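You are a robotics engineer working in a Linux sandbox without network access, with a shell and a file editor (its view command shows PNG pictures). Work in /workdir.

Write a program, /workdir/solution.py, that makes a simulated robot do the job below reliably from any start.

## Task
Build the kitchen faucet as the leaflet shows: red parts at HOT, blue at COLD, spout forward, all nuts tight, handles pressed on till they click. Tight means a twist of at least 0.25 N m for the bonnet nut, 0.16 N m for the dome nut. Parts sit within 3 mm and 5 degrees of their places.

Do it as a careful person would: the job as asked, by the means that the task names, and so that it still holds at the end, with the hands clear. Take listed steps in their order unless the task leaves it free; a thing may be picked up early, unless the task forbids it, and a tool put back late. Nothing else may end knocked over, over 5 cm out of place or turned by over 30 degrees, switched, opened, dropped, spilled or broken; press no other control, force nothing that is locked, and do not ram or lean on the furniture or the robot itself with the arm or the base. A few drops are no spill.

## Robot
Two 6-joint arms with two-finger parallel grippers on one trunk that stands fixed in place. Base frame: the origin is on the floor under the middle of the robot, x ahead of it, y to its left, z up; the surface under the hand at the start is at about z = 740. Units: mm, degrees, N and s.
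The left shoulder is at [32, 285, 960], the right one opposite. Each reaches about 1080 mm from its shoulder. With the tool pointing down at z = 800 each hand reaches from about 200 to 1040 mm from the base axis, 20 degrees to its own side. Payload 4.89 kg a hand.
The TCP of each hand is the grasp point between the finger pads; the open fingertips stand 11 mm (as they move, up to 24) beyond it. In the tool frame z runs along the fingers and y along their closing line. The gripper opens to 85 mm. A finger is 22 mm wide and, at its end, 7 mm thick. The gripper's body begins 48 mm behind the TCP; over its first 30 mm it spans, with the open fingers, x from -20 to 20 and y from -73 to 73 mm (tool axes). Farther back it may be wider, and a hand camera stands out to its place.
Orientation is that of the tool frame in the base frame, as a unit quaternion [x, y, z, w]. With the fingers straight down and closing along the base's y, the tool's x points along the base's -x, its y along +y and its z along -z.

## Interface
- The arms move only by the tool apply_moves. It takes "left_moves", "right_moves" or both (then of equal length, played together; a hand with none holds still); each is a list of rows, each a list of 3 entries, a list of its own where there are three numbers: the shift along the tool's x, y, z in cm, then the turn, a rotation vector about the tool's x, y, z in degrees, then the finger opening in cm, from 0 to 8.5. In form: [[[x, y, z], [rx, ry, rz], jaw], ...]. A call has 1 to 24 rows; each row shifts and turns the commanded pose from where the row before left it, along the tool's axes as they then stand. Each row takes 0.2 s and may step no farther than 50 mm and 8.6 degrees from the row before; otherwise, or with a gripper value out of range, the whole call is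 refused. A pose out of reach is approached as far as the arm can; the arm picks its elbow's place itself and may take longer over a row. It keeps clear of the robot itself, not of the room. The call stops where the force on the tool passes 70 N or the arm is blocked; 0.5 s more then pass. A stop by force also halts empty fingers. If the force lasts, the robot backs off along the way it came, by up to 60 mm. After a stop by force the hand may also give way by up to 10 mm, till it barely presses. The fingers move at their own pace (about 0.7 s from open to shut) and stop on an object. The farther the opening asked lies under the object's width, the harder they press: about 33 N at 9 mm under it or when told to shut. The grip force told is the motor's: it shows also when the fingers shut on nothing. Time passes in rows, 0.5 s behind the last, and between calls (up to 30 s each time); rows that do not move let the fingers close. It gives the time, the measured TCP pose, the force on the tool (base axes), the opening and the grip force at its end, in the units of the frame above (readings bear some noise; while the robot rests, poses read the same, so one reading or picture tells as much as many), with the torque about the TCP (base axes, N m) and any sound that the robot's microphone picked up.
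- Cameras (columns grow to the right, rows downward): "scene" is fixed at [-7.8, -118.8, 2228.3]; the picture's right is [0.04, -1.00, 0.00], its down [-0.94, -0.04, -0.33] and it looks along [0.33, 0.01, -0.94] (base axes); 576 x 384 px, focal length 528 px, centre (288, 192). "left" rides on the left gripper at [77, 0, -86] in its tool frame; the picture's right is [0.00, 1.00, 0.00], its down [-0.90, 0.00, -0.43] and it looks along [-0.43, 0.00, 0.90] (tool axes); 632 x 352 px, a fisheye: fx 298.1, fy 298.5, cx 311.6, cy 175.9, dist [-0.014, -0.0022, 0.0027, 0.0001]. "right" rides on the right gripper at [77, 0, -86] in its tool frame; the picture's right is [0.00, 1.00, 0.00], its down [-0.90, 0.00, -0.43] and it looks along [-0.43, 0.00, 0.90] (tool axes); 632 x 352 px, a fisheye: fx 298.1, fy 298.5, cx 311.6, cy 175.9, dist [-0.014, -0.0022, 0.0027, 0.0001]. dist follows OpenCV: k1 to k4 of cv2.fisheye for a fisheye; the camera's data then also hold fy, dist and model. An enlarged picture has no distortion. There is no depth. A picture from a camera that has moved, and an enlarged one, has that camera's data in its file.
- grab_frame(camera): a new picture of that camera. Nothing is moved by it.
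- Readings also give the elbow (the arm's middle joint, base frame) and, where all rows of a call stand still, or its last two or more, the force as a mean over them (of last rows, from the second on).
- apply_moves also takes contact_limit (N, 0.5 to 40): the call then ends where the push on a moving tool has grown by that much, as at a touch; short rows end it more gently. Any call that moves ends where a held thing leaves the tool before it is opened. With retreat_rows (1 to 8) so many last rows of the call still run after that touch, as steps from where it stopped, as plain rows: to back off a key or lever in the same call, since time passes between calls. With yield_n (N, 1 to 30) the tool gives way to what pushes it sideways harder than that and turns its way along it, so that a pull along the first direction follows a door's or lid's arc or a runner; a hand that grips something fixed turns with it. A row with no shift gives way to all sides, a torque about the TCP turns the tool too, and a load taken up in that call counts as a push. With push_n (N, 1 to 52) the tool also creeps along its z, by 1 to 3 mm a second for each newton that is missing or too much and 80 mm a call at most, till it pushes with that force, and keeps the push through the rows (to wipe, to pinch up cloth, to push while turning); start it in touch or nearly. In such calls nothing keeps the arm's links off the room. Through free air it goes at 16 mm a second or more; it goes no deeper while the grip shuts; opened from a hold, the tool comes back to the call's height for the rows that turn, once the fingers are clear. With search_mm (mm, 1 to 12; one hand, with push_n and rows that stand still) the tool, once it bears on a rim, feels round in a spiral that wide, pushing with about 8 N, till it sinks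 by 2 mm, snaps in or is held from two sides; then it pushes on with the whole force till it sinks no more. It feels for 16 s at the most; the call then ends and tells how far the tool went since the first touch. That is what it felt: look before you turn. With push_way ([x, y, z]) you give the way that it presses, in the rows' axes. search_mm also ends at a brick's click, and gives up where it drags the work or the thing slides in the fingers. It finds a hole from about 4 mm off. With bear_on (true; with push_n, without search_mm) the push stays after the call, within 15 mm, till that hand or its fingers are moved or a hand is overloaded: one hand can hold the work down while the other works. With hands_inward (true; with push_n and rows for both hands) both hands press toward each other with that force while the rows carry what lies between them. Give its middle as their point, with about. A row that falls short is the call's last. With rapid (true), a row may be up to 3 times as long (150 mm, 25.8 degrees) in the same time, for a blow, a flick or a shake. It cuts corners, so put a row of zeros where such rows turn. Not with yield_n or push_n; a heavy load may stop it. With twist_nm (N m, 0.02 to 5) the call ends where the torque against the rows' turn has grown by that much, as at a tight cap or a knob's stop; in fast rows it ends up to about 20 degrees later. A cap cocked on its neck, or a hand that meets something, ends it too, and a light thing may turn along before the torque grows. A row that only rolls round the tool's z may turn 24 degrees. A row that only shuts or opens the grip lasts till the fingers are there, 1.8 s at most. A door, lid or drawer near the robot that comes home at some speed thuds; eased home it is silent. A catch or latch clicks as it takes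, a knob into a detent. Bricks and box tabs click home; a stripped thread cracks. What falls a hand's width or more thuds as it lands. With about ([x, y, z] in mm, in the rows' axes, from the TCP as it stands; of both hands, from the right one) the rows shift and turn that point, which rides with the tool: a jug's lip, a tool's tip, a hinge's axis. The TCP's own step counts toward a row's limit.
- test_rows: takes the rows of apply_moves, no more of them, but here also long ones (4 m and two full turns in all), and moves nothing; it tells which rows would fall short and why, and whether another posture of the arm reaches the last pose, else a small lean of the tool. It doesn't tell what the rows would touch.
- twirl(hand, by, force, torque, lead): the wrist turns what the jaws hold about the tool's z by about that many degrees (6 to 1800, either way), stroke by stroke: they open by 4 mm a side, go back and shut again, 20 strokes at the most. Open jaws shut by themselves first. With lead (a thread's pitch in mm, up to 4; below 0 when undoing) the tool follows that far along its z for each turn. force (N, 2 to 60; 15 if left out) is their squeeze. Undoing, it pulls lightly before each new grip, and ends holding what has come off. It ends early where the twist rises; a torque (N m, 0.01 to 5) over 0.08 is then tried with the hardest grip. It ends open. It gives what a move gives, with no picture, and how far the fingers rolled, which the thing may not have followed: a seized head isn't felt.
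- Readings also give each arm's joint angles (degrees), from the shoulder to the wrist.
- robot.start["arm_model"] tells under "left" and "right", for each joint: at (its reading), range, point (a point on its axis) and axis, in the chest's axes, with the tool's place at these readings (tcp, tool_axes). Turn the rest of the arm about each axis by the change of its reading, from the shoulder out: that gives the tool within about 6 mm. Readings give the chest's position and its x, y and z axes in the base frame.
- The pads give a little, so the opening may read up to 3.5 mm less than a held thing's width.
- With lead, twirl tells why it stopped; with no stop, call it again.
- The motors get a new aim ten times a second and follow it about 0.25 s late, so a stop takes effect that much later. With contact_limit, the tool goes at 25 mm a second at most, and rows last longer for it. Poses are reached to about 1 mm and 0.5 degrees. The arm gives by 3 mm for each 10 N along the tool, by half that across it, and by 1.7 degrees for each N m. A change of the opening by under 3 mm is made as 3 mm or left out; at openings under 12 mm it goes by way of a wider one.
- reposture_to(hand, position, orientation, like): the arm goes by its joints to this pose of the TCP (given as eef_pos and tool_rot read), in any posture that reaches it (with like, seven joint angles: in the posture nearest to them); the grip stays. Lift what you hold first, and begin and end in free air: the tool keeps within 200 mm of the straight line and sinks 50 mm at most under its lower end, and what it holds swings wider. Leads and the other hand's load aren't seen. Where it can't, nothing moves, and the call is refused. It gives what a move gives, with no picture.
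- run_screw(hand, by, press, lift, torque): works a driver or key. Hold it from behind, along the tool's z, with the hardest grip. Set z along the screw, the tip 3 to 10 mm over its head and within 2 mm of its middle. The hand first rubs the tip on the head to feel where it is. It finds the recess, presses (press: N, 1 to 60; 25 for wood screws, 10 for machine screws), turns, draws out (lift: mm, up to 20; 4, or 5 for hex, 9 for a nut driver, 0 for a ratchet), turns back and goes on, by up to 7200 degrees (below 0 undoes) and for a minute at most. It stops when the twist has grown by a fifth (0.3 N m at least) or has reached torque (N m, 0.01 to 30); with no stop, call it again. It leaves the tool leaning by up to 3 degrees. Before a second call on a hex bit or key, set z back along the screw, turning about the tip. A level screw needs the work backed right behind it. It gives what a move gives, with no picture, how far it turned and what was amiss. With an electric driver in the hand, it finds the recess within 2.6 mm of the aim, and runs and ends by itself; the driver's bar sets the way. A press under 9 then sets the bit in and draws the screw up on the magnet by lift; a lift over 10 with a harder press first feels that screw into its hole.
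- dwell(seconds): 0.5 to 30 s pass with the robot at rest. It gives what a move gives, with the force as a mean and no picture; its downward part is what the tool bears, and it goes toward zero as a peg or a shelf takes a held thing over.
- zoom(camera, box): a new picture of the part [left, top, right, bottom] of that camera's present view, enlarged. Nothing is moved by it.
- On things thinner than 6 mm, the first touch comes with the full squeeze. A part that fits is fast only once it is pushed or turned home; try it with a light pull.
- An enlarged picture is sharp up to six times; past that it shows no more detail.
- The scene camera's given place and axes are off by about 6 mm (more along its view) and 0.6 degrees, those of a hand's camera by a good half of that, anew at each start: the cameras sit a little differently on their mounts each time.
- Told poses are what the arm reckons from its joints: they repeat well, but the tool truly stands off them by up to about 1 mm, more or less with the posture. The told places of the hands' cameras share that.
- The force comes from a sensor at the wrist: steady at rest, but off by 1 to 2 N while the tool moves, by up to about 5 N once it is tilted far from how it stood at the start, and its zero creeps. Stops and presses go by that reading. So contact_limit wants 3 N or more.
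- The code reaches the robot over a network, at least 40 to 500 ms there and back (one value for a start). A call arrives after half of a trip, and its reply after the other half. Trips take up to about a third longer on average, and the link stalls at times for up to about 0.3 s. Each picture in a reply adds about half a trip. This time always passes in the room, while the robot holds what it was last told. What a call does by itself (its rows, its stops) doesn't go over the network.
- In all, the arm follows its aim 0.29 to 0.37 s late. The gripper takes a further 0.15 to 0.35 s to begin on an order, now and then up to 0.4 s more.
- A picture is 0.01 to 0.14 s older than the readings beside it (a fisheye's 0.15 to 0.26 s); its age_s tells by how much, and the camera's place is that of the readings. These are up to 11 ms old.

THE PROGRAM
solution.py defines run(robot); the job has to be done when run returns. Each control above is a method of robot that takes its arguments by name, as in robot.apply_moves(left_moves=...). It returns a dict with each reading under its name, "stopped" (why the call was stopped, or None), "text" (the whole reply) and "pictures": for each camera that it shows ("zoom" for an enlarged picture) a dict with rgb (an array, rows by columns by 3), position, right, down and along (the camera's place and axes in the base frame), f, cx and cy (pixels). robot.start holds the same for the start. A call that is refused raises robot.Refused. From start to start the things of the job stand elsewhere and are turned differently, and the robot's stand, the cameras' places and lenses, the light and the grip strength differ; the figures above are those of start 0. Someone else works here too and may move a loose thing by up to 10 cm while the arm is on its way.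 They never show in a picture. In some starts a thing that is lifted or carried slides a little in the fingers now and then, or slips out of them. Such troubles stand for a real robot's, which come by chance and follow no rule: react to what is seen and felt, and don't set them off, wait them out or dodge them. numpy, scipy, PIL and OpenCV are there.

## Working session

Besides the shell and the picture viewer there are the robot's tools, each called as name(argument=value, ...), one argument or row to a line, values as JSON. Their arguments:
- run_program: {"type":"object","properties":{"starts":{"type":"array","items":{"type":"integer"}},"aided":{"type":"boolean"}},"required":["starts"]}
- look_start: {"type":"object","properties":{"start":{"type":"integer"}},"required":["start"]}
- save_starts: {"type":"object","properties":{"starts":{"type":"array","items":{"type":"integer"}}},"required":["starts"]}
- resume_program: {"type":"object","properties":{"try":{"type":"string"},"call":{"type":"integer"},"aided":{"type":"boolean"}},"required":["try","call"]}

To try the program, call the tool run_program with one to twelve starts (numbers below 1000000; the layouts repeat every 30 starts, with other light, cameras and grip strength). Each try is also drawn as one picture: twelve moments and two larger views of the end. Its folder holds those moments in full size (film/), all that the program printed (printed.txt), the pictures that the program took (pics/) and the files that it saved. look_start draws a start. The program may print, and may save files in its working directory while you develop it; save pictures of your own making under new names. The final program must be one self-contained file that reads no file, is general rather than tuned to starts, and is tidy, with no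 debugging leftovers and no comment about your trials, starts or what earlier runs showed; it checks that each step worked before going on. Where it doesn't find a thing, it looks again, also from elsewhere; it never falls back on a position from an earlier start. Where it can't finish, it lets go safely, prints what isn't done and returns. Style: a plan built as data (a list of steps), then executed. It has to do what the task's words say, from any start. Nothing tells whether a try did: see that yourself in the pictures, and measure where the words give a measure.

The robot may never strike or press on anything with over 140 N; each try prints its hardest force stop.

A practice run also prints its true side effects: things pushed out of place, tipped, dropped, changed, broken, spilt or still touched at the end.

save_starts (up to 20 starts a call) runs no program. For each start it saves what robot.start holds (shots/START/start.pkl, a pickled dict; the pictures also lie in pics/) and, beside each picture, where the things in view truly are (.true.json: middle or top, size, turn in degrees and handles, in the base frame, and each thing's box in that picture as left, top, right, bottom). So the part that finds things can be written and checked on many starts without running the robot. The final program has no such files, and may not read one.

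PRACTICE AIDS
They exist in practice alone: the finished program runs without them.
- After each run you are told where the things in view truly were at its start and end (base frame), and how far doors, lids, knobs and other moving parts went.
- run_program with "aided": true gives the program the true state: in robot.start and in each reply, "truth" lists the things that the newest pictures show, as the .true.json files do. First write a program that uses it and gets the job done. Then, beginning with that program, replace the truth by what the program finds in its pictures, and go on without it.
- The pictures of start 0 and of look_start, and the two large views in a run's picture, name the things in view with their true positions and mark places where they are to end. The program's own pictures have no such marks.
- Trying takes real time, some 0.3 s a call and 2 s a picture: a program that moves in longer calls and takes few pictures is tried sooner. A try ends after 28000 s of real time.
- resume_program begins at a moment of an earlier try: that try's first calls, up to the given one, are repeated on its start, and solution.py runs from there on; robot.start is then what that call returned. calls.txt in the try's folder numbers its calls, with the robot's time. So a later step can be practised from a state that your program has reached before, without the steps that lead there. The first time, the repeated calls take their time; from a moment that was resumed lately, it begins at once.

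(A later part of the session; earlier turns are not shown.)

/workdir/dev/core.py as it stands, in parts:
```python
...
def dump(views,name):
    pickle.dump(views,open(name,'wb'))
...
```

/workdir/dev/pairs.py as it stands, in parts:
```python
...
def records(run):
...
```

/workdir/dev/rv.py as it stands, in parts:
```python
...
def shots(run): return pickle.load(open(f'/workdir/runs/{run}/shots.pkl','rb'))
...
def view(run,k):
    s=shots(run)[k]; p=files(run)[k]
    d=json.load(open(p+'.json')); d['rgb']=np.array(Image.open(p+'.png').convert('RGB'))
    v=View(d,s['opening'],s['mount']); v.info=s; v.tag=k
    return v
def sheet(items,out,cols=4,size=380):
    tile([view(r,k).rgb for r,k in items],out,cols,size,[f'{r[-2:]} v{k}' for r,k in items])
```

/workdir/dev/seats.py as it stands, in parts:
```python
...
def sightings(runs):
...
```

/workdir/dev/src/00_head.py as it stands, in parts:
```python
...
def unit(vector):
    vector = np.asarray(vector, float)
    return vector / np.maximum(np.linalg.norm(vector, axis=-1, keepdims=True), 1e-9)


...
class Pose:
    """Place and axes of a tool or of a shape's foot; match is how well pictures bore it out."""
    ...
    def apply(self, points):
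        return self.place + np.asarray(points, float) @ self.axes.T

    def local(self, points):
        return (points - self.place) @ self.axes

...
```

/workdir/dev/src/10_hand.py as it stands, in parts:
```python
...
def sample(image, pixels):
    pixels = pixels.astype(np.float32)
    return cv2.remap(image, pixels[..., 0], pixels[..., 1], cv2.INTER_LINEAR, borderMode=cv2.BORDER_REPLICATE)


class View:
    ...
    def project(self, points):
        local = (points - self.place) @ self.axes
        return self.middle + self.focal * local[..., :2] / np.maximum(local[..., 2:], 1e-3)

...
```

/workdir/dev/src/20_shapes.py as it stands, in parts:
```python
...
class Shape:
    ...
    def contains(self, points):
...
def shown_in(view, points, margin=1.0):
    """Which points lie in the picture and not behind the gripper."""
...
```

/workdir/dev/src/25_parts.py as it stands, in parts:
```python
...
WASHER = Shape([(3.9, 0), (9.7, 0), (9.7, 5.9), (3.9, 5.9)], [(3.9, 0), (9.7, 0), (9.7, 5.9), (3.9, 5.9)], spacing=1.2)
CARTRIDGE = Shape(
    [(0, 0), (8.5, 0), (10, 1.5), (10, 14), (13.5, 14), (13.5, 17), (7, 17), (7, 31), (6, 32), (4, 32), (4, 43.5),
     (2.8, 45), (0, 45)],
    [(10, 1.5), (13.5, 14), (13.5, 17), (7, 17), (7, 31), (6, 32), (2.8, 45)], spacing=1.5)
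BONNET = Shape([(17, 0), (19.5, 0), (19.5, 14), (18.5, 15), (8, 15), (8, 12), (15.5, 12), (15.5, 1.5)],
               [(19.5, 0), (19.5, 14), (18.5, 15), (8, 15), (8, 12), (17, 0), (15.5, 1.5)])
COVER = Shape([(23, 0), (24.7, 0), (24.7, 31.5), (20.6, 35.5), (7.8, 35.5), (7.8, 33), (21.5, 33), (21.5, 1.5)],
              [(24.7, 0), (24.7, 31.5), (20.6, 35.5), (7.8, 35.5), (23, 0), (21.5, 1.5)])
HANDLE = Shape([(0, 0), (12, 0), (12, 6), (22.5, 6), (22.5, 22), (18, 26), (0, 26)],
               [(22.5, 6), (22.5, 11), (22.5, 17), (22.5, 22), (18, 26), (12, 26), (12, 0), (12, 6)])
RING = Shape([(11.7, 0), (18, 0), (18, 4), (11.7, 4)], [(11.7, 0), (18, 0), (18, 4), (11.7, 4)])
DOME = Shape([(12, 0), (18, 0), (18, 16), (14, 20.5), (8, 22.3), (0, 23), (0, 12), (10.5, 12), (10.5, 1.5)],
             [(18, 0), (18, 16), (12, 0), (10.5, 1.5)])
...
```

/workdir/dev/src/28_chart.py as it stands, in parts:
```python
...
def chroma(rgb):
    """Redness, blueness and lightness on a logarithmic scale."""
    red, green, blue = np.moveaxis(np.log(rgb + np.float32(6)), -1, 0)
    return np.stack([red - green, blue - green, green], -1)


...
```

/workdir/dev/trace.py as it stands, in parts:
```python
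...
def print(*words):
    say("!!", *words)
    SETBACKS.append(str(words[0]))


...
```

```bash
cd /workdir/dev; cat trace.py build.py core.py rv.py seats.py pairs.py lv.py prep.py; ls /workdir/runs; ls /workdir/runs/018* | head -30; ls /workdir
```

```text
# ---------------------------------------------------------------- development trace
import os, pickle, resource, time, traceback
np.set_printoptions(precision=1, suppress=True, linewidth=250)
NOW = {"t": 0.0, "calls": 0, "truth": {}, "pics": 0}
SHOTS, RESUME, STOP = [], None, 99


LOG, MOVES = open("log.txt", "w"), open("moves.txt", "w")
_print, SETBACKS = print, []


def say(*words):
    _print(f"[{NOW['t']:.0f}s c{NOW['calls']}]", *words, flush=True, file=LOG)


def print(*words):
    say("!!", *words)
    SETBACKS.append(str(words[0]))


def show(p):
    return f"{p.place} tilt {p.tilt:.1f} m {p.match:.2f}"


def true_near(name, place):
    ts = NOW["truth"].get(name, [])
    if not ts:
        return ""
    t = min(ts, key=lambda t: gap(t["centre"], place))
    return f"true {t['centre']} tilt {t['tilt']}"


class Traced:
    def __init__(self, robot):
        self.robot, self.start, self.Refused = robot, robot.start, robot.Refused

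    def __getattr__(self, name):
        def call(**kw):
            NOW["calls"] += 1
            try:
                r = getattr(self.robot, name)(**kw)
            except self.robot.Refused as e:
                say("REFUSED", name, str(e)[:200]); raise
            NOW["t"] = r.get("time_s", NOW["t"]) or NOW["t"]
            for hand in getattr(NOW.get("job"), "hands", []):
                rows = kw.get(hand.name + "_moves")
                if name == "apply_moves" and rows or name == "twirl" and kw["hand"] == hand.name:
                    sent = hand.aim
                    for row in rows or []:
                        sent = sent.carrying(Pose(10 * np.array(row[0]), turn(row[1])))
                    _print(NOW["calls"], r["time_s"], hand.name, len(rows or []), "aim", sent.place, "off", r[hand.name + "_eef_pos"] - sent.place,
                           "jaw", round(hand.jaw, 1), r[hand.name + "_opening"], "F", r[hand.name + "_wrist_force"], r[hand.name + "_grasp_force"],
                           {k: v for k, v in kw.items() if "moves" not in k} or "", (r["stopped"] or "")[:70], file=MOVES, flush=True)
            if r.get("truth"):
                seen = {}
                for t in r["truth"]:
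                    seen.setdefault(t["name"], []).append(t)
                NOW["truth"].update(seen)
            if name == "test_rows" and "fall short" in r["text"]:
                say("   test:", r["text"][:170])
            elif name == "twirl" or r.get("stopped") and "force on the tool changed" not in r["stopped"]:
                say("   stop:", name, str(r["stopped"])[:170], *[l for l in r["text"].split("\n") if l.startswith(("fingers rolled", "strokes"))])
            for line in r["text"].split("\n"):
                if line.startswith("heard"):
                    say("   ", line)
            return r
        return call


def trace(owner, name, report):
    get = owner.get if isinstance(owner, dict) else lambda k: owner.__dict__[k]
    inner = get(name)
    static = isinstance(inner, staticmethod)
    f = inner.__func__ if static else inner

    def outer(*a, **k):
        t = time.process_time()
        r = f(*a, **k)
        text = report(r, *a, **k)
        if text:
            say(text, f"(cpu {time.process_time() - t:.0f})" if time.process_time() - t > 8 else "")
        return r
    if isinstance(owner, dict):
        owner[name] = outer
    else:
        setattr(owner, name, staticmethod(outer) if static else outer)


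def shot(view, hand, point, radius):
    view.tag = len(SHOTS)
    _print(NOW["calls"], "view", view.tag, hand.name, "place", view.tool_place, "aim", hand.aim.place, file=MOVES, flush=True)
    SHOTS.append(dict(call=NOW["calls"], hand=hand.name, mount=hand.mount, opening=view.opening, point=point,
                      held=hand.load and (hand.load.name, hand.held.place, hand.held.axes)))


def tags(views):
    return "v" + ",".join(str(v.tag) for v in views)


G = globals()
trace(Hand, "look", shot)
trace(G, "solve_mount", lambda r, s: f"  mount {np.round(r * 100)} from {len(s)}")
trace(Room, "read_parts", lambda r, room, c: "  chart " + " ".join(f"{k}{p.place[:2]}{p.match:.2f}" for k, p in room.furniture.items()) + " | " + " ".join(
    f"{t.part.name.replace(' ', '_') if t.part else 'STRAY'}{t.pose.place[:2].round()}{t.pose.match:.2f}" for t in room.loose))
trace(Job, "inspect", lambda r, j, part, g: true_near(part.name, r[0].place) and f"  inspect {true_near(part.name, r[0].place)}")
trace(Job, "straddle", lambda r, j, th, v, o: f"  straddle {r.name} {show(th.pose)} tool {r.place} yaw {yaw_of(r.axes):.0f} tilt {angle_between(r.pose.axis, -UP):.0f} jaw {r.jaw:.0f} v{len(SHOTS) - 1}")
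trace(Job, "grasp", lambda r, j, *a: f"  grasp open {r.opening} held {r.held.place} m {r.held.match:.2f} slant {angle_between(r.held.axis, -UP):.0f} able {[h.name for h in j.able]}")
trace(Job, "set_down", lambda r, j, h: f"  set down {show(j.room.loose[-1].pose)} tool tilt {angle_between(h.pose.axis, -UP):.0f} yaw {yaw_of(h.axes):.0f}")
trace(Job, "sight_seat", lambda r, j, h, f: f"  seat {j.room.seats[f.seat]} yaw {yaw_of(h.axes):.0f} v{len(SHOTS) - 1}")
trace(Job, "watch", lambda r, j, h: f"   watch {show(r)} held {h.held.place} v{len(SHOTS) - 1}")
trace(Job, "lower", lambda r, h, level: f"  lower {'ok' if r else 'STUCK'} {h.load_pose.place}")
trace(Job, "sits", lambda r, j, f, level: f"  sits {r} {true_near(f.part.name, j.room.seats[f.seat])}")
trace(G, "fit_pose", lambda r, s, p, v: f"   fit {show(r)} {tags(v)}")
trace(G, "fit_swing", lambda r, p, v: f"   swing {show(r)} off {wrap(heading(r.axes[:, 0]) - heading(p.axes[:, 0])):.1f} {tags(v)}")
trace(G, "search_pose", lambda r, part, spot, v, g: f"   search {show(r)}")
trace(Pilot, "approach", lambda r, p, o, *a: None if r else f"  NO OPTION of {len(o)}")
_carry_out, _run = carry_out, run


def carry_out(job, title, *rest):
    NOW["job"], NOW["step"] = job, NOW.get("step", -1) + 1
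    if RESUME and NOW["step"] < RESUME["step"]:
        if rest[0] is Job.mount:
            job.room.mounted.append(rest[1])
        return True
    if RESUME and NOW["step"] == RESUME["step"]:
        for hand, mount, jaw in zip(job.hands, RESUME["mounts"], RESUME["jaws"]):
            hand.mount, hand.jaw = mount, jaw
        job.room.furniture = {k: Pose(*p) for k, p in RESUME["furniture"].items()}
        job.room.seats = RESUME["seats"]
        job.room.ground, job.room.inset = Terrain(RESUME["ground"]), Terrain(RESUME["inset"])
        parts = {p.name: p for p in TURNED_PARTS + (SWING_SPOUT,)}
        job.room.loose = [Thing(parts[n], Pose(p, a)) for n, p, a in RESUME["loose"] if n]
    if NOW["step"] >= STOP:
        return False
    say("==", title)
    with open("states.pkl", "ab") as f:
        room = job.room
        pickle.dump(dict(title=title, step=NOW["step"], ground=room.ground.heights.astype(np.float16) if NOW["step"] == 4 else None,
                         inset=room.inset.heights.astype(np.float16) if NOW["step"] == 4 else None, call=NOW["calls"], mounts=[h.mount for h in job.hands], jaws=[h.jaw for h in job.hands],
                         furniture={k: (p.place, p.axes) for k, p in room.furniture.items()}, seats=dict(room.seats),
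                         loose=[(t.part and t.part.name, t.pose.place, t.pose.axes) for t in room.loose]), f)
    return _carry_out(job, title, *rest)


def run(robot):
    global RESUME
    began = time.time()
    traced = Traced(robot)
    if "arm_model" not in robot.start:
        RESUME = pickle.load(open("/workdir/dev/resume.pkl", "rb"))
        traced.start = {**pickle.load(open("/workdir/shots/0/start.pkl", "rb")), **{k: v for k, v in robot.dwell(seconds=0.5).items() if k != "pictures"}}
        NOW["calls"] = RESUME["call"] + 1
    try:
        _run(traced)
    except Exception:
        say(traceback.format_exc())
        _print(traceback.format_exc()[-700:])
    pickle.dump(SHOTS, open("shots.pkl", "wb"))
    _print(f"{len(SETBACKS) - 1} setbacks; {SETBACKS[-1][:60] if SETBACKS else ''}; real {time.time() - began:.0f} cpu {time.process_time():.0f} MB {resource.getrusage(0).ru_maxrss >> 10}")
import glob, sys
text = "".join(open(f).read() for f in sorted(glob.glob("/workdir/dev/src/*.py")))
for extra in sys.argv[1:]:
    text += f"\n{extra}\n" if "=" in extra else open(f"/workdir/dev/{extra}.py").read()
compile(text, "solution.py", "exec")
open("/workdir/solution.py", "w").write(text)
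print(len(text.splitlines()), "lines")
import glob as _g
for _f in sorted(_g.glob('/workdir/dev/src/*.py')):
    exec(compile(open(_f).read(), _f, 'exec'))
import pickle
np.set_printoptions(precision=2, suppress=True, linewidth=200)
def truth(r,name):
    return [t for t in r['truth'] if t['name']==name]
def dump(views,name):
    pickle.dump(views,open(name,'wb'))
class Rec:
    """robot wrapper that remembers the truth it is told"""
    def __init__(s,robot):
        s.r=robot; s.start=robot.start; s.Refused=robot.Refused; s.things={}; s.note(robot.start)
    def note(s,r):
        for t in r.get('truth') or []: s.things[(t['name'],tuple(t['centre']))]=t
        s.last=r
        return r
    def __getattr__(s,k):
        f=getattr(s.r,k)
        return lambda **kw: s.note(f(**kw))
def pack(log):
    for e in log:
        v=e['view']
        if isinstance(v.rgb,np.ndarray) and v.rgb.ndim==3: v.rgb=cv2.imencode('.png',v.rgb)[1].ravel()
        v.blurred={}
    return log
"""views of a traced run"""
import sys, json; sys.path.insert(0,'/workdir/dev')
from lv import *
from PIL import Image
import functools, glob
@functools.cache
def shots(run): return pickle.load(open(f'/workdir/runs/{run}/shots.pkl','rb'))
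def states(run):
    out=[]
    with open(f'/workdir/runs/{run}/states.pkl','rb') as f:
        while True:
            try: out.append(pickle.load(f))
            except EOFError: return out
@functools.cache
def files(run): return sorted((f[:-5] for f in glob.glob(f'/workdir/runs/{run}/pics/*_zoom.json')),key=lambda f:int(f.split('/')[-1].split('_')[0]))
def view(run,k):
    s=shots(run)[k]; p=files(run)[k]
    d=json.load(open(p+'.json')); d['rgb']=np.array(Image.open(p+'.png').convert('RGB'))
    v=View(d,s['opening'],s['mount']); v.info=s; v.tag=k
    return v
def sheet(items,out,cols=4,size=380):
    tile([view(r,k).rgb for r,k in items],out,cols,size,[f'{r[-2:]} v{k}' for r,k in items])
import sys,re; sys.path.insert(0,'/workdir/dev')
from rv import *
# all seat sightings of traced runs: (run, shot, step title, true seat)
def sightings(runs):
    out=[]
    for run in runs:
        st=states(run); sh=shots(run)
        for k,s in enumerate(sh):
            if s['held'] is None: continue
            step=[x for x in st if x['call']<s['call']][-1]
            m=re.match(r'mount the (.*) at (\w+)',step['title'])
            if not m: continue
            fit=[f for f in WASHERS+CARTRIDGES+BONNETS+COVERS+HANDLES+[LOWER_RING,SPOUT_ON_POST,UPPER_RING,DOME_ON_POST] if f.part.name==m[1] and f.seat==m[2]]
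            fit=fit[-1] if m[1]=='slip ring' and sum(x['title']==step['title'] and x['call']<s['call'] for x in st)>1 else fit[0]
            if abs(s['point'][2]-(fit.guide[1]+fit.guide[0].height-8))<1e-6: out.append((run,k,fit,s['point']))
    return out
if __name__=='__main__':
    runs=[f'018_start{s}' for s in (31,33,34,35,37,38,40)]
    S=sightings(runs); print(len(S))
    import collections
    print(collections.Counter(f.part.name for _,_,f,_ in S))
    for name,sel in (('h',lambda f:f.part.shape is HANDLE),('p',lambda f:f is SPOUT_ON_POST),('u',lambda f:f in (LOWER_RING,UPPER_RING,DOME_ON_POST)),('c',lambda f:f in COVERS)):
        I=[(r,k) for r,k,f,_ in S if sel(f)]
        print(name,len(I)); sheet(I[:24],f'/tmp/s_{name}.png',6,260)
"""stereo inspections in traced runs: run, step title, view numbers, fitted place, truth"""
import sys,re; sys.path.insert(0,'/workdir/dev')
from rv import *
import os
def logname(run): return f'/workdir/runs/{run}/'+('log.txt' if os.path.exists(f'/workdir/runs/{run}/log.txt') else 'printed.txt')
def vec(s): return np.array(s.replace(',',' ').split(),float)
def records(run):
    out=[]; title=None; L=open(logname(run)).read().split('\n')
    for i,l in enumerate(L):
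        if '] == ' in l: title=l.split('== ')[1]; nth=sum(('== '+title) in x for x in L[:i])
        m=re.search(r'(fit|swing) \[(.*?)\] tilt (\S+) m (\S+) .*v(\d+),(\d+)',l)
        if m:
            nxt=[x for x in L[i+1:i+4] if 'inspect' in x or 'sits' in x or 'straddle' in x]
            t=re.search(r'true \[(.*?)\] tilt (\S+)',nxt[0]) if nxt else None
            kind='sits' if nxt and 'sits' in nxt[0] else 'inspect' if nxt and 'inspect' in nxt[0] else 'work'
            out.append(dict(run=run,title=title,nth=nth,place=vec(m[2]),tilt=float(m[3]),match=float(m[4]),views=(int(m[5]),int(m[6])),kind=kind,
                            true=vec(t[1]) if t else None,true_tilt=float(t[2]) if t else None,said=bool(nxt) and 'sits True' in nxt[0]))
    return out
import sys; sys.path.insert(0,'/workdir/dev')
from core import *
def tile(ims,out,cols,size,labels=None):
    T=[]
    for i,im in enumerate(ims):
        t=cv2.resize(np.ascontiguousarray(im),(size,int(size*im.shape[0]/im.shape[1])),interpolation=cv2.INTER_AREA)
        if labels: cv2.putText(t,str(labels[i]),(3,12),0,0.42,(255,255,0),1)
        T.append(t)
    while len(T)%cols: T.append(T[0]*0)
    cv2.imwrite(out,np.vstack([np.hstack(T[i:i+cols]) for i in range(0,len(T),cols)])[...,::-1])
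def load(path,M=None):
    log,th=pickle.load(open(path,'rb'))
    for e in log:
        e['view'].blurred={}
        if e['view'].rgb.ndim==1: e['view'].rgb=cv2.imdecode(e['view'].rgb,1)
        if M: e['view'].mount_at(M[e['hand']])
    return log,th
def overlay(view,shape,pose,im=None,col=(255,0,255),rad=1):
    im=view.rgb.copy() if im is None else im
    p,t=shape.edges(pose.local(view.place)); p=pose.apply(p); s=shown_in(view,p)
    for u in view.project(p[s]): cv2.circle(im,(int(u[0]*16),int(u[1]*16)),int(rad*16),col,-1,cv2.LINE_AA,4)
    return im
"""prep.py RUN STEP: writes resume.pkl, prints the call to resume from"""
import sys; sys.path.insert(0,'/workdir/dev')
from rv import *
st=states(sys.argv[1]); s=[x for x in st if x['step']==int(sys.argv[2])][0]; g=[x for x in st if x['step']==4][0]
s.update(ground=g['ground'],inset=g['inset']); pickle.dump(s,open('/workdir/dev/resume.pkl','wb')); print(s['title'],'call',s['call'])
002_start0
003_start0
004_start0
005_start0
006_start0
007_start0
008_start0
009_start11
009_start3
009_start5
009_start6
009_start7
009_start9
010_start0
011_start0
012_start0
013_start0
014_start0
014_start1
014_start10
014_start12
014_start2
014_start4
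014_start8
015_start13
015_start14
015_start15
015_start16
015_start17
015_start18
015_start19
016_start0
017_start0
018_start30
018_start31
018_start32
018_start33
018_start34
018_start35
018_start36
018_start37
018_start38
018_start39
018_start40
018_start41
019_start32
020_start32
/workdir/runs/018_start30:
pics
printed.txt
solution.py
states.pkl

/workdir/runs/018_start31:
calls.txt
film
film.png
pics
printed.txt
shots.pkl
solution.py
states.pkl

/workdir/runs/018_start32:
calls.txt
film
film.png
pics
printed.txt
shots.pkl
solution.py
states.pkl

/workdir/runs/018_start33:
calls.txt
film
film.png
dev
obs.pkl
pics
runs
shots
solution.py
start0
t1.py
t2.py
t3.py
t4.py
tools_show.py
```

```bash
cd /workdir/dev; python3 - <<'E'
from seats import *
runs=[f'018_start{s}' for s in (31,33,34,35,37,38,40)]
S=sightings(runs); print(len(S))
pickle.dump([(r,k,f.part.name,f.seat,f.release,p) for r,k,f,p in S],open('/tmp/sightings.pkl','wb'))
import collections
seen=collections.defaultdict(list)
for r,k,f,p in S: seen[(f.part.name.split()[-1],f.release)].append((r,k))
I=[]
for key,l in seen.items():
    print(key,len(l)); I+= [l[0],l[-1]]
sheet(I,'/tmp/s.png',6,260)
E
```

```text
126
('washer', 811.3) 14
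('cartridge', 800.0) 14
('nut', 810.0) 14
('cover', 790.0) 18
('handle', 833.4) 21
('ring', 791.0) 10
('spout', 794.0) 20
('ring', 825.0) 9
('nut', 833.3) 6
```

View /tmp/s.png

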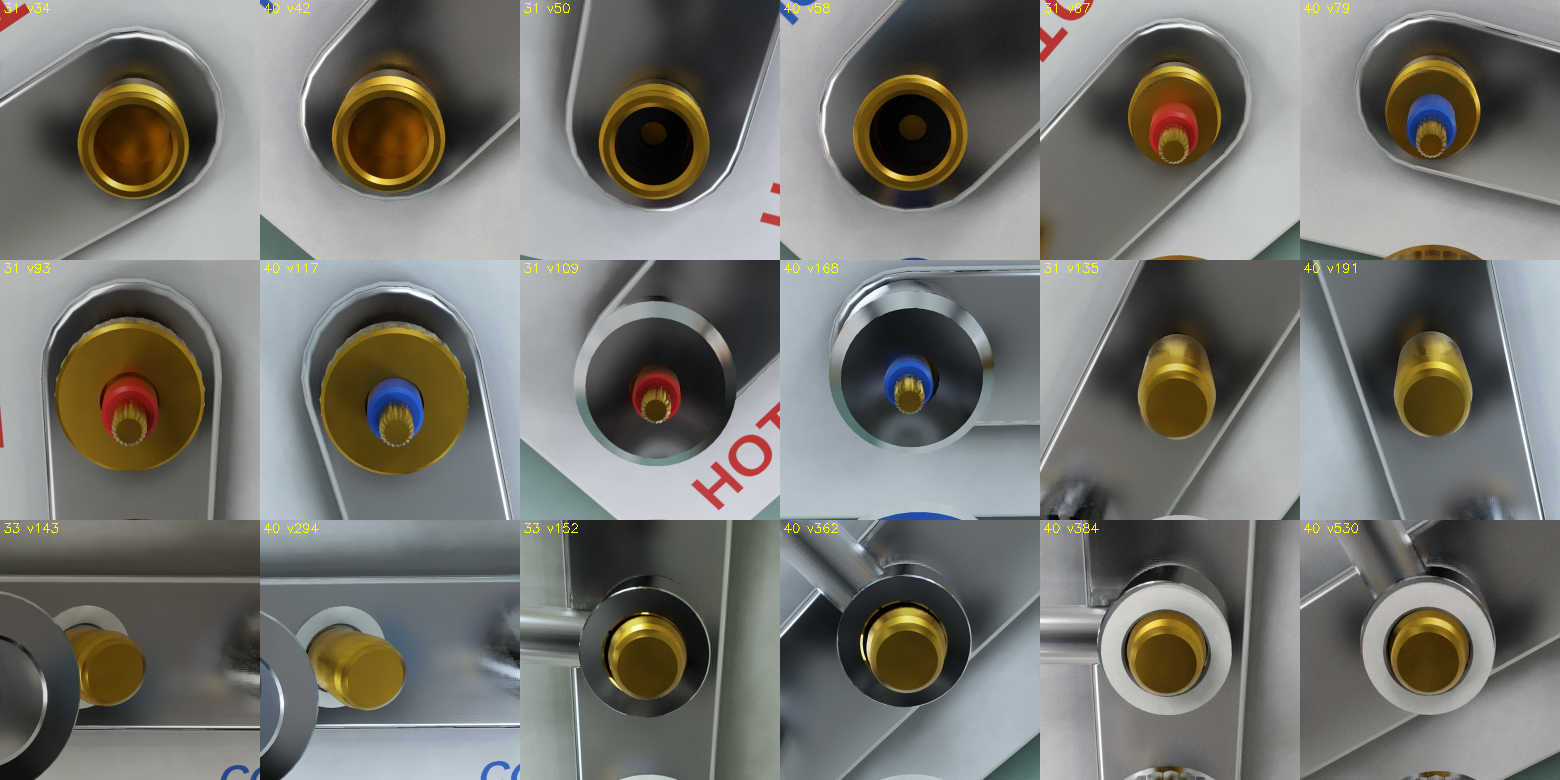

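```bash
cd /workdir/dev; cat > t_paint.py <<'E'
from pairs import *
import collections
runs=[f'018_start{s}' for s in (31,32,33,34,35,36,37,38,40,41) if os.path.exists(f'/workdir/runs/018_start{s}/shots.pkl')]
print(runs)
R=[r for run in runs for r in records(run)]
print(len(R), collections.Counter((r['kind']) for r in R))
P={'seat washer':(WASHER,{'top':[(5.5,5.9),(8,5.9)],'side':[(9.7,3)]}),
 'cartridge':(CARTRIDGE,{'collar':[(7,21),(7,28)],'fl':[(11,17)],'top':[(1.5,45)],'low':[(10,7)]}),
 'bonnet nut':(BONNET,{'top':[(11,15),(16,15)],'side':[(19.5,7)]}),
 'handle':(HANDLE,{'disc':[(4,26),(9,26)],'band':[(22.5,14)],'top':[(15,26)]}),
 'slip ring':(RING,{'top':[(13.5,4),(16.5,4)],'side':[(18,2)]}),
 'valve cover':(COVER,{'top':[(11,35.5),(17,35.5)],'side':[(24.7,16)]}),
 'dome nut':(DOME,{'top':[(4,22.7),(11,21.4)],'side':[(18,8)]})}
D=collections.defaultdict(list)
for r in R:
    key=[k for k in P if k in r['title']]
    if not key or r['true'] is None or r['true_tilt']>3 or r['tilt']>3 or r['match']<0.6: continue
    shape,paint=P[key[0]]
    if np.linalg.norm(r['place']+shape.middle-r['true'])>3: continue
    pose=Pose(r['place'])
    for k in r['views']:
        v=view(r['run'],k)
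        for name,cs in paint.items():
            a=np.radians(np.arange(0,360,15))
            p=np.array([[c[0]*np.cos(x),c[0]*np.sin(x),c[1]] for c in cs for x in a])
            eye=pose.local(v.place)
            sight=p[:,None]+unit(eye-p)[:,None]*np.geomspace(1.2,70,26)[:,None]
            ok=~shape.contains(sight).any(1)&shown_in(v,pose.apply(p))
            if ok.sum()<3: continue
            c=chroma(sample(v.rgb,v.project(pose.apply(p[ok]))[None]))[0]
            tag=key[0]+(' hot' if 'hot' in r['title'] else ' cold' if 'cold' in r['title'] else '')
            D[tag,name].append(np.median(c,0))
for k,l in sorted(D.items()):
    l=np.array(l); print(k,len(l),'r/g',np.percentile(l[:,0],[0,10,50,90,100]),'b/g',np.percentile(l[:,1],[0,10,50,90,100]),'g',np.exp(np.percentile(l[:,2],[0,10,50,90,100])).round()-6)
E
python3 t_paint.py
```

```text
['018_start31', '018_start32', '018_start33', '018_start34', '018_start35', '018_start36', '018_start37', '018_start38', '018_start40']
370 Counter({'sits': 172, 'inspect': 170, 'work': 28})
('bonnet nut', 'side') 86 r/g [-0.11 -0.03  0.13  0.18  0.22] b/g [-0.69 -0.6  -0.46 -0.36 -0.24] g [ 48.  73.  94. 118. 128.]
('bonnet nut', 'top') 86 r/g [0.18 0.23 0.28 0.32 0.34] b/g [-1.52 -1.46 -1.35 -1.24 -1.19] g [ 57.  65.  86. 124. 138.]
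('cartridge cold', 'collar') 26 r/g [-0.39 -0.3  -0.2  -0.13 -0.09] b/g [0.34 0.42 0.52 0.61 0.63] g [39. 48. 69. 87. 93.]
('cartridge cold', 'fl') 26 r/g [0.17 0.2  0.26 0.32 0.33] b/g [-1.44 -1.41 -1.28 -1.2  -1.17] g [ 48.  56.  78. 107. 146.]
('cartridge cold', 'top') 26 r/g [0.11 0.2  0.26 0.33 0.35] b/g [-1.53 -1.47 -1.35 -1.24 -1.14] g [ 53.  61.  86. 130. 179.]
('cartridge hot', 'collar') 28 r/g [0.81 0.86 1.   1.13 1.18] b/g [-0.78 -0.69 -0.58 -0.42 -0.35] g [29. 32. 43. 53. 57.]
('cartridge hot', 'fl') 28 r/g [0.2  0.28 0.34 0.39 0.45] b/g [-1.5  -1.45 -1.34 -1.26 -1.22] g [ 49.  56.  79. 102. 112.]
('cartridge hot', 'top') 28 r/g [0.11 0.22 0.29 0.33 0.35] b/g [-1.54 -1.46 -1.36 -1.24 -1.14] g [ 56.  64.  87. 122. 153.]
('dome nut', 'side') 12 r/g [-0.24 -0.24 -0.22 -0.21 -0.21] b/g [-0.09 -0.07 -0.06 -0.05 -0.05] g [ 98. 108. 115. 126. 128.]
('dome nut', 'top') 12 r/g [-0.01  0.    0.    0.01  0.01] b/g [-0.02 -0.02 -0.02 -0.01  0.  ] g [116. 122. 138. 148. 150.]
('handle cold', 'band') 50 r/g [-0.6  -0.52 -0.36 -0.22 -0.18] b/g [0.29 0.34 0.44 0.54 0.61] g [ 61.  81. 103. 128. 142.]
('handle cold', 'disc') 50 r/g [-0.9  -0.86 -0.78 -0.7  -0.67] b/g [0.62 0.64 0.72 0.84 0.86] g [ 53.  63.  83.  97. 108.]
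('handle cold', 'top') 50 r/g [-0.11 -0.11 -0.05  0.    0.01] b/g [-0.05 -0.05 -0.    0.05  0.06] g [158. 182. 207. 234. 248.]
('handle hot', 'band') 50 r/g [0.42 0.5  0.61 0.73 0.87] b/g [-0.2  -0.12 -0.06  0.02  0.04] g [ 44.  51.  76. 106. 124.]
('handle hot', 'disc') 50 r/g [1.21 1.29 1.43 1.51 1.54] b/g [-0.27 -0.25 -0.14 -0.06 -0.02] g [25. 27. 35. 47. 50.]
('handle hot', 'top') 50 r/g [-0.11 -0.11 -0.02  0.01  0.01] b/g [-0.06 -0.04  0.01  0.05  0.06] g [167. 183. 208. 227. 241.]
('seat washer', 'side') 44 r/g [-0.19 -0.1  -0.05  0.01  0.04] b/g [-0.07 -0.03  0.    0.06  0.1 ] g [13. 17. 27. 34. 37.]
('seat washer', 'top') 44 r/g [-0.11 -0.06 -0.03  0.    0.03] b/g [-0.04  0.05  0.06  0.11  0.13] g [22. 27. 37. 46. 50.]
('slip ring', 'side') 44 r/g [-0.1  -0.1  -0.03  0.03  0.06] b/g [-0.13 -0.1  -0.05  0.02  0.04] g [ 84. 118. 165. 182. 191.]
('slip ring', 'top') 44 r/g [-0.11 -0.07 -0.01  0.    0.02] b/g [-0.05 -0.05 -0.03  0.03  0.05] g [126. 164. 208. 232. 244.]
('valve cover', 'side') 66 r/g [-0.32 -0.26 -0.2   0.    0.03] b/g [-0.21 -0.15 -0.06  0.03  0.07] g [ 60.  87. 125. 156. 189.]
('valve cover', 'top') 66 r/g [-0.12 -0.07 -0.01  0.03  0.03] b/g [-0.12 -0.09 -0.03  0.03  0.08] g [ 41.  80. 110. 139. 180.]
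```

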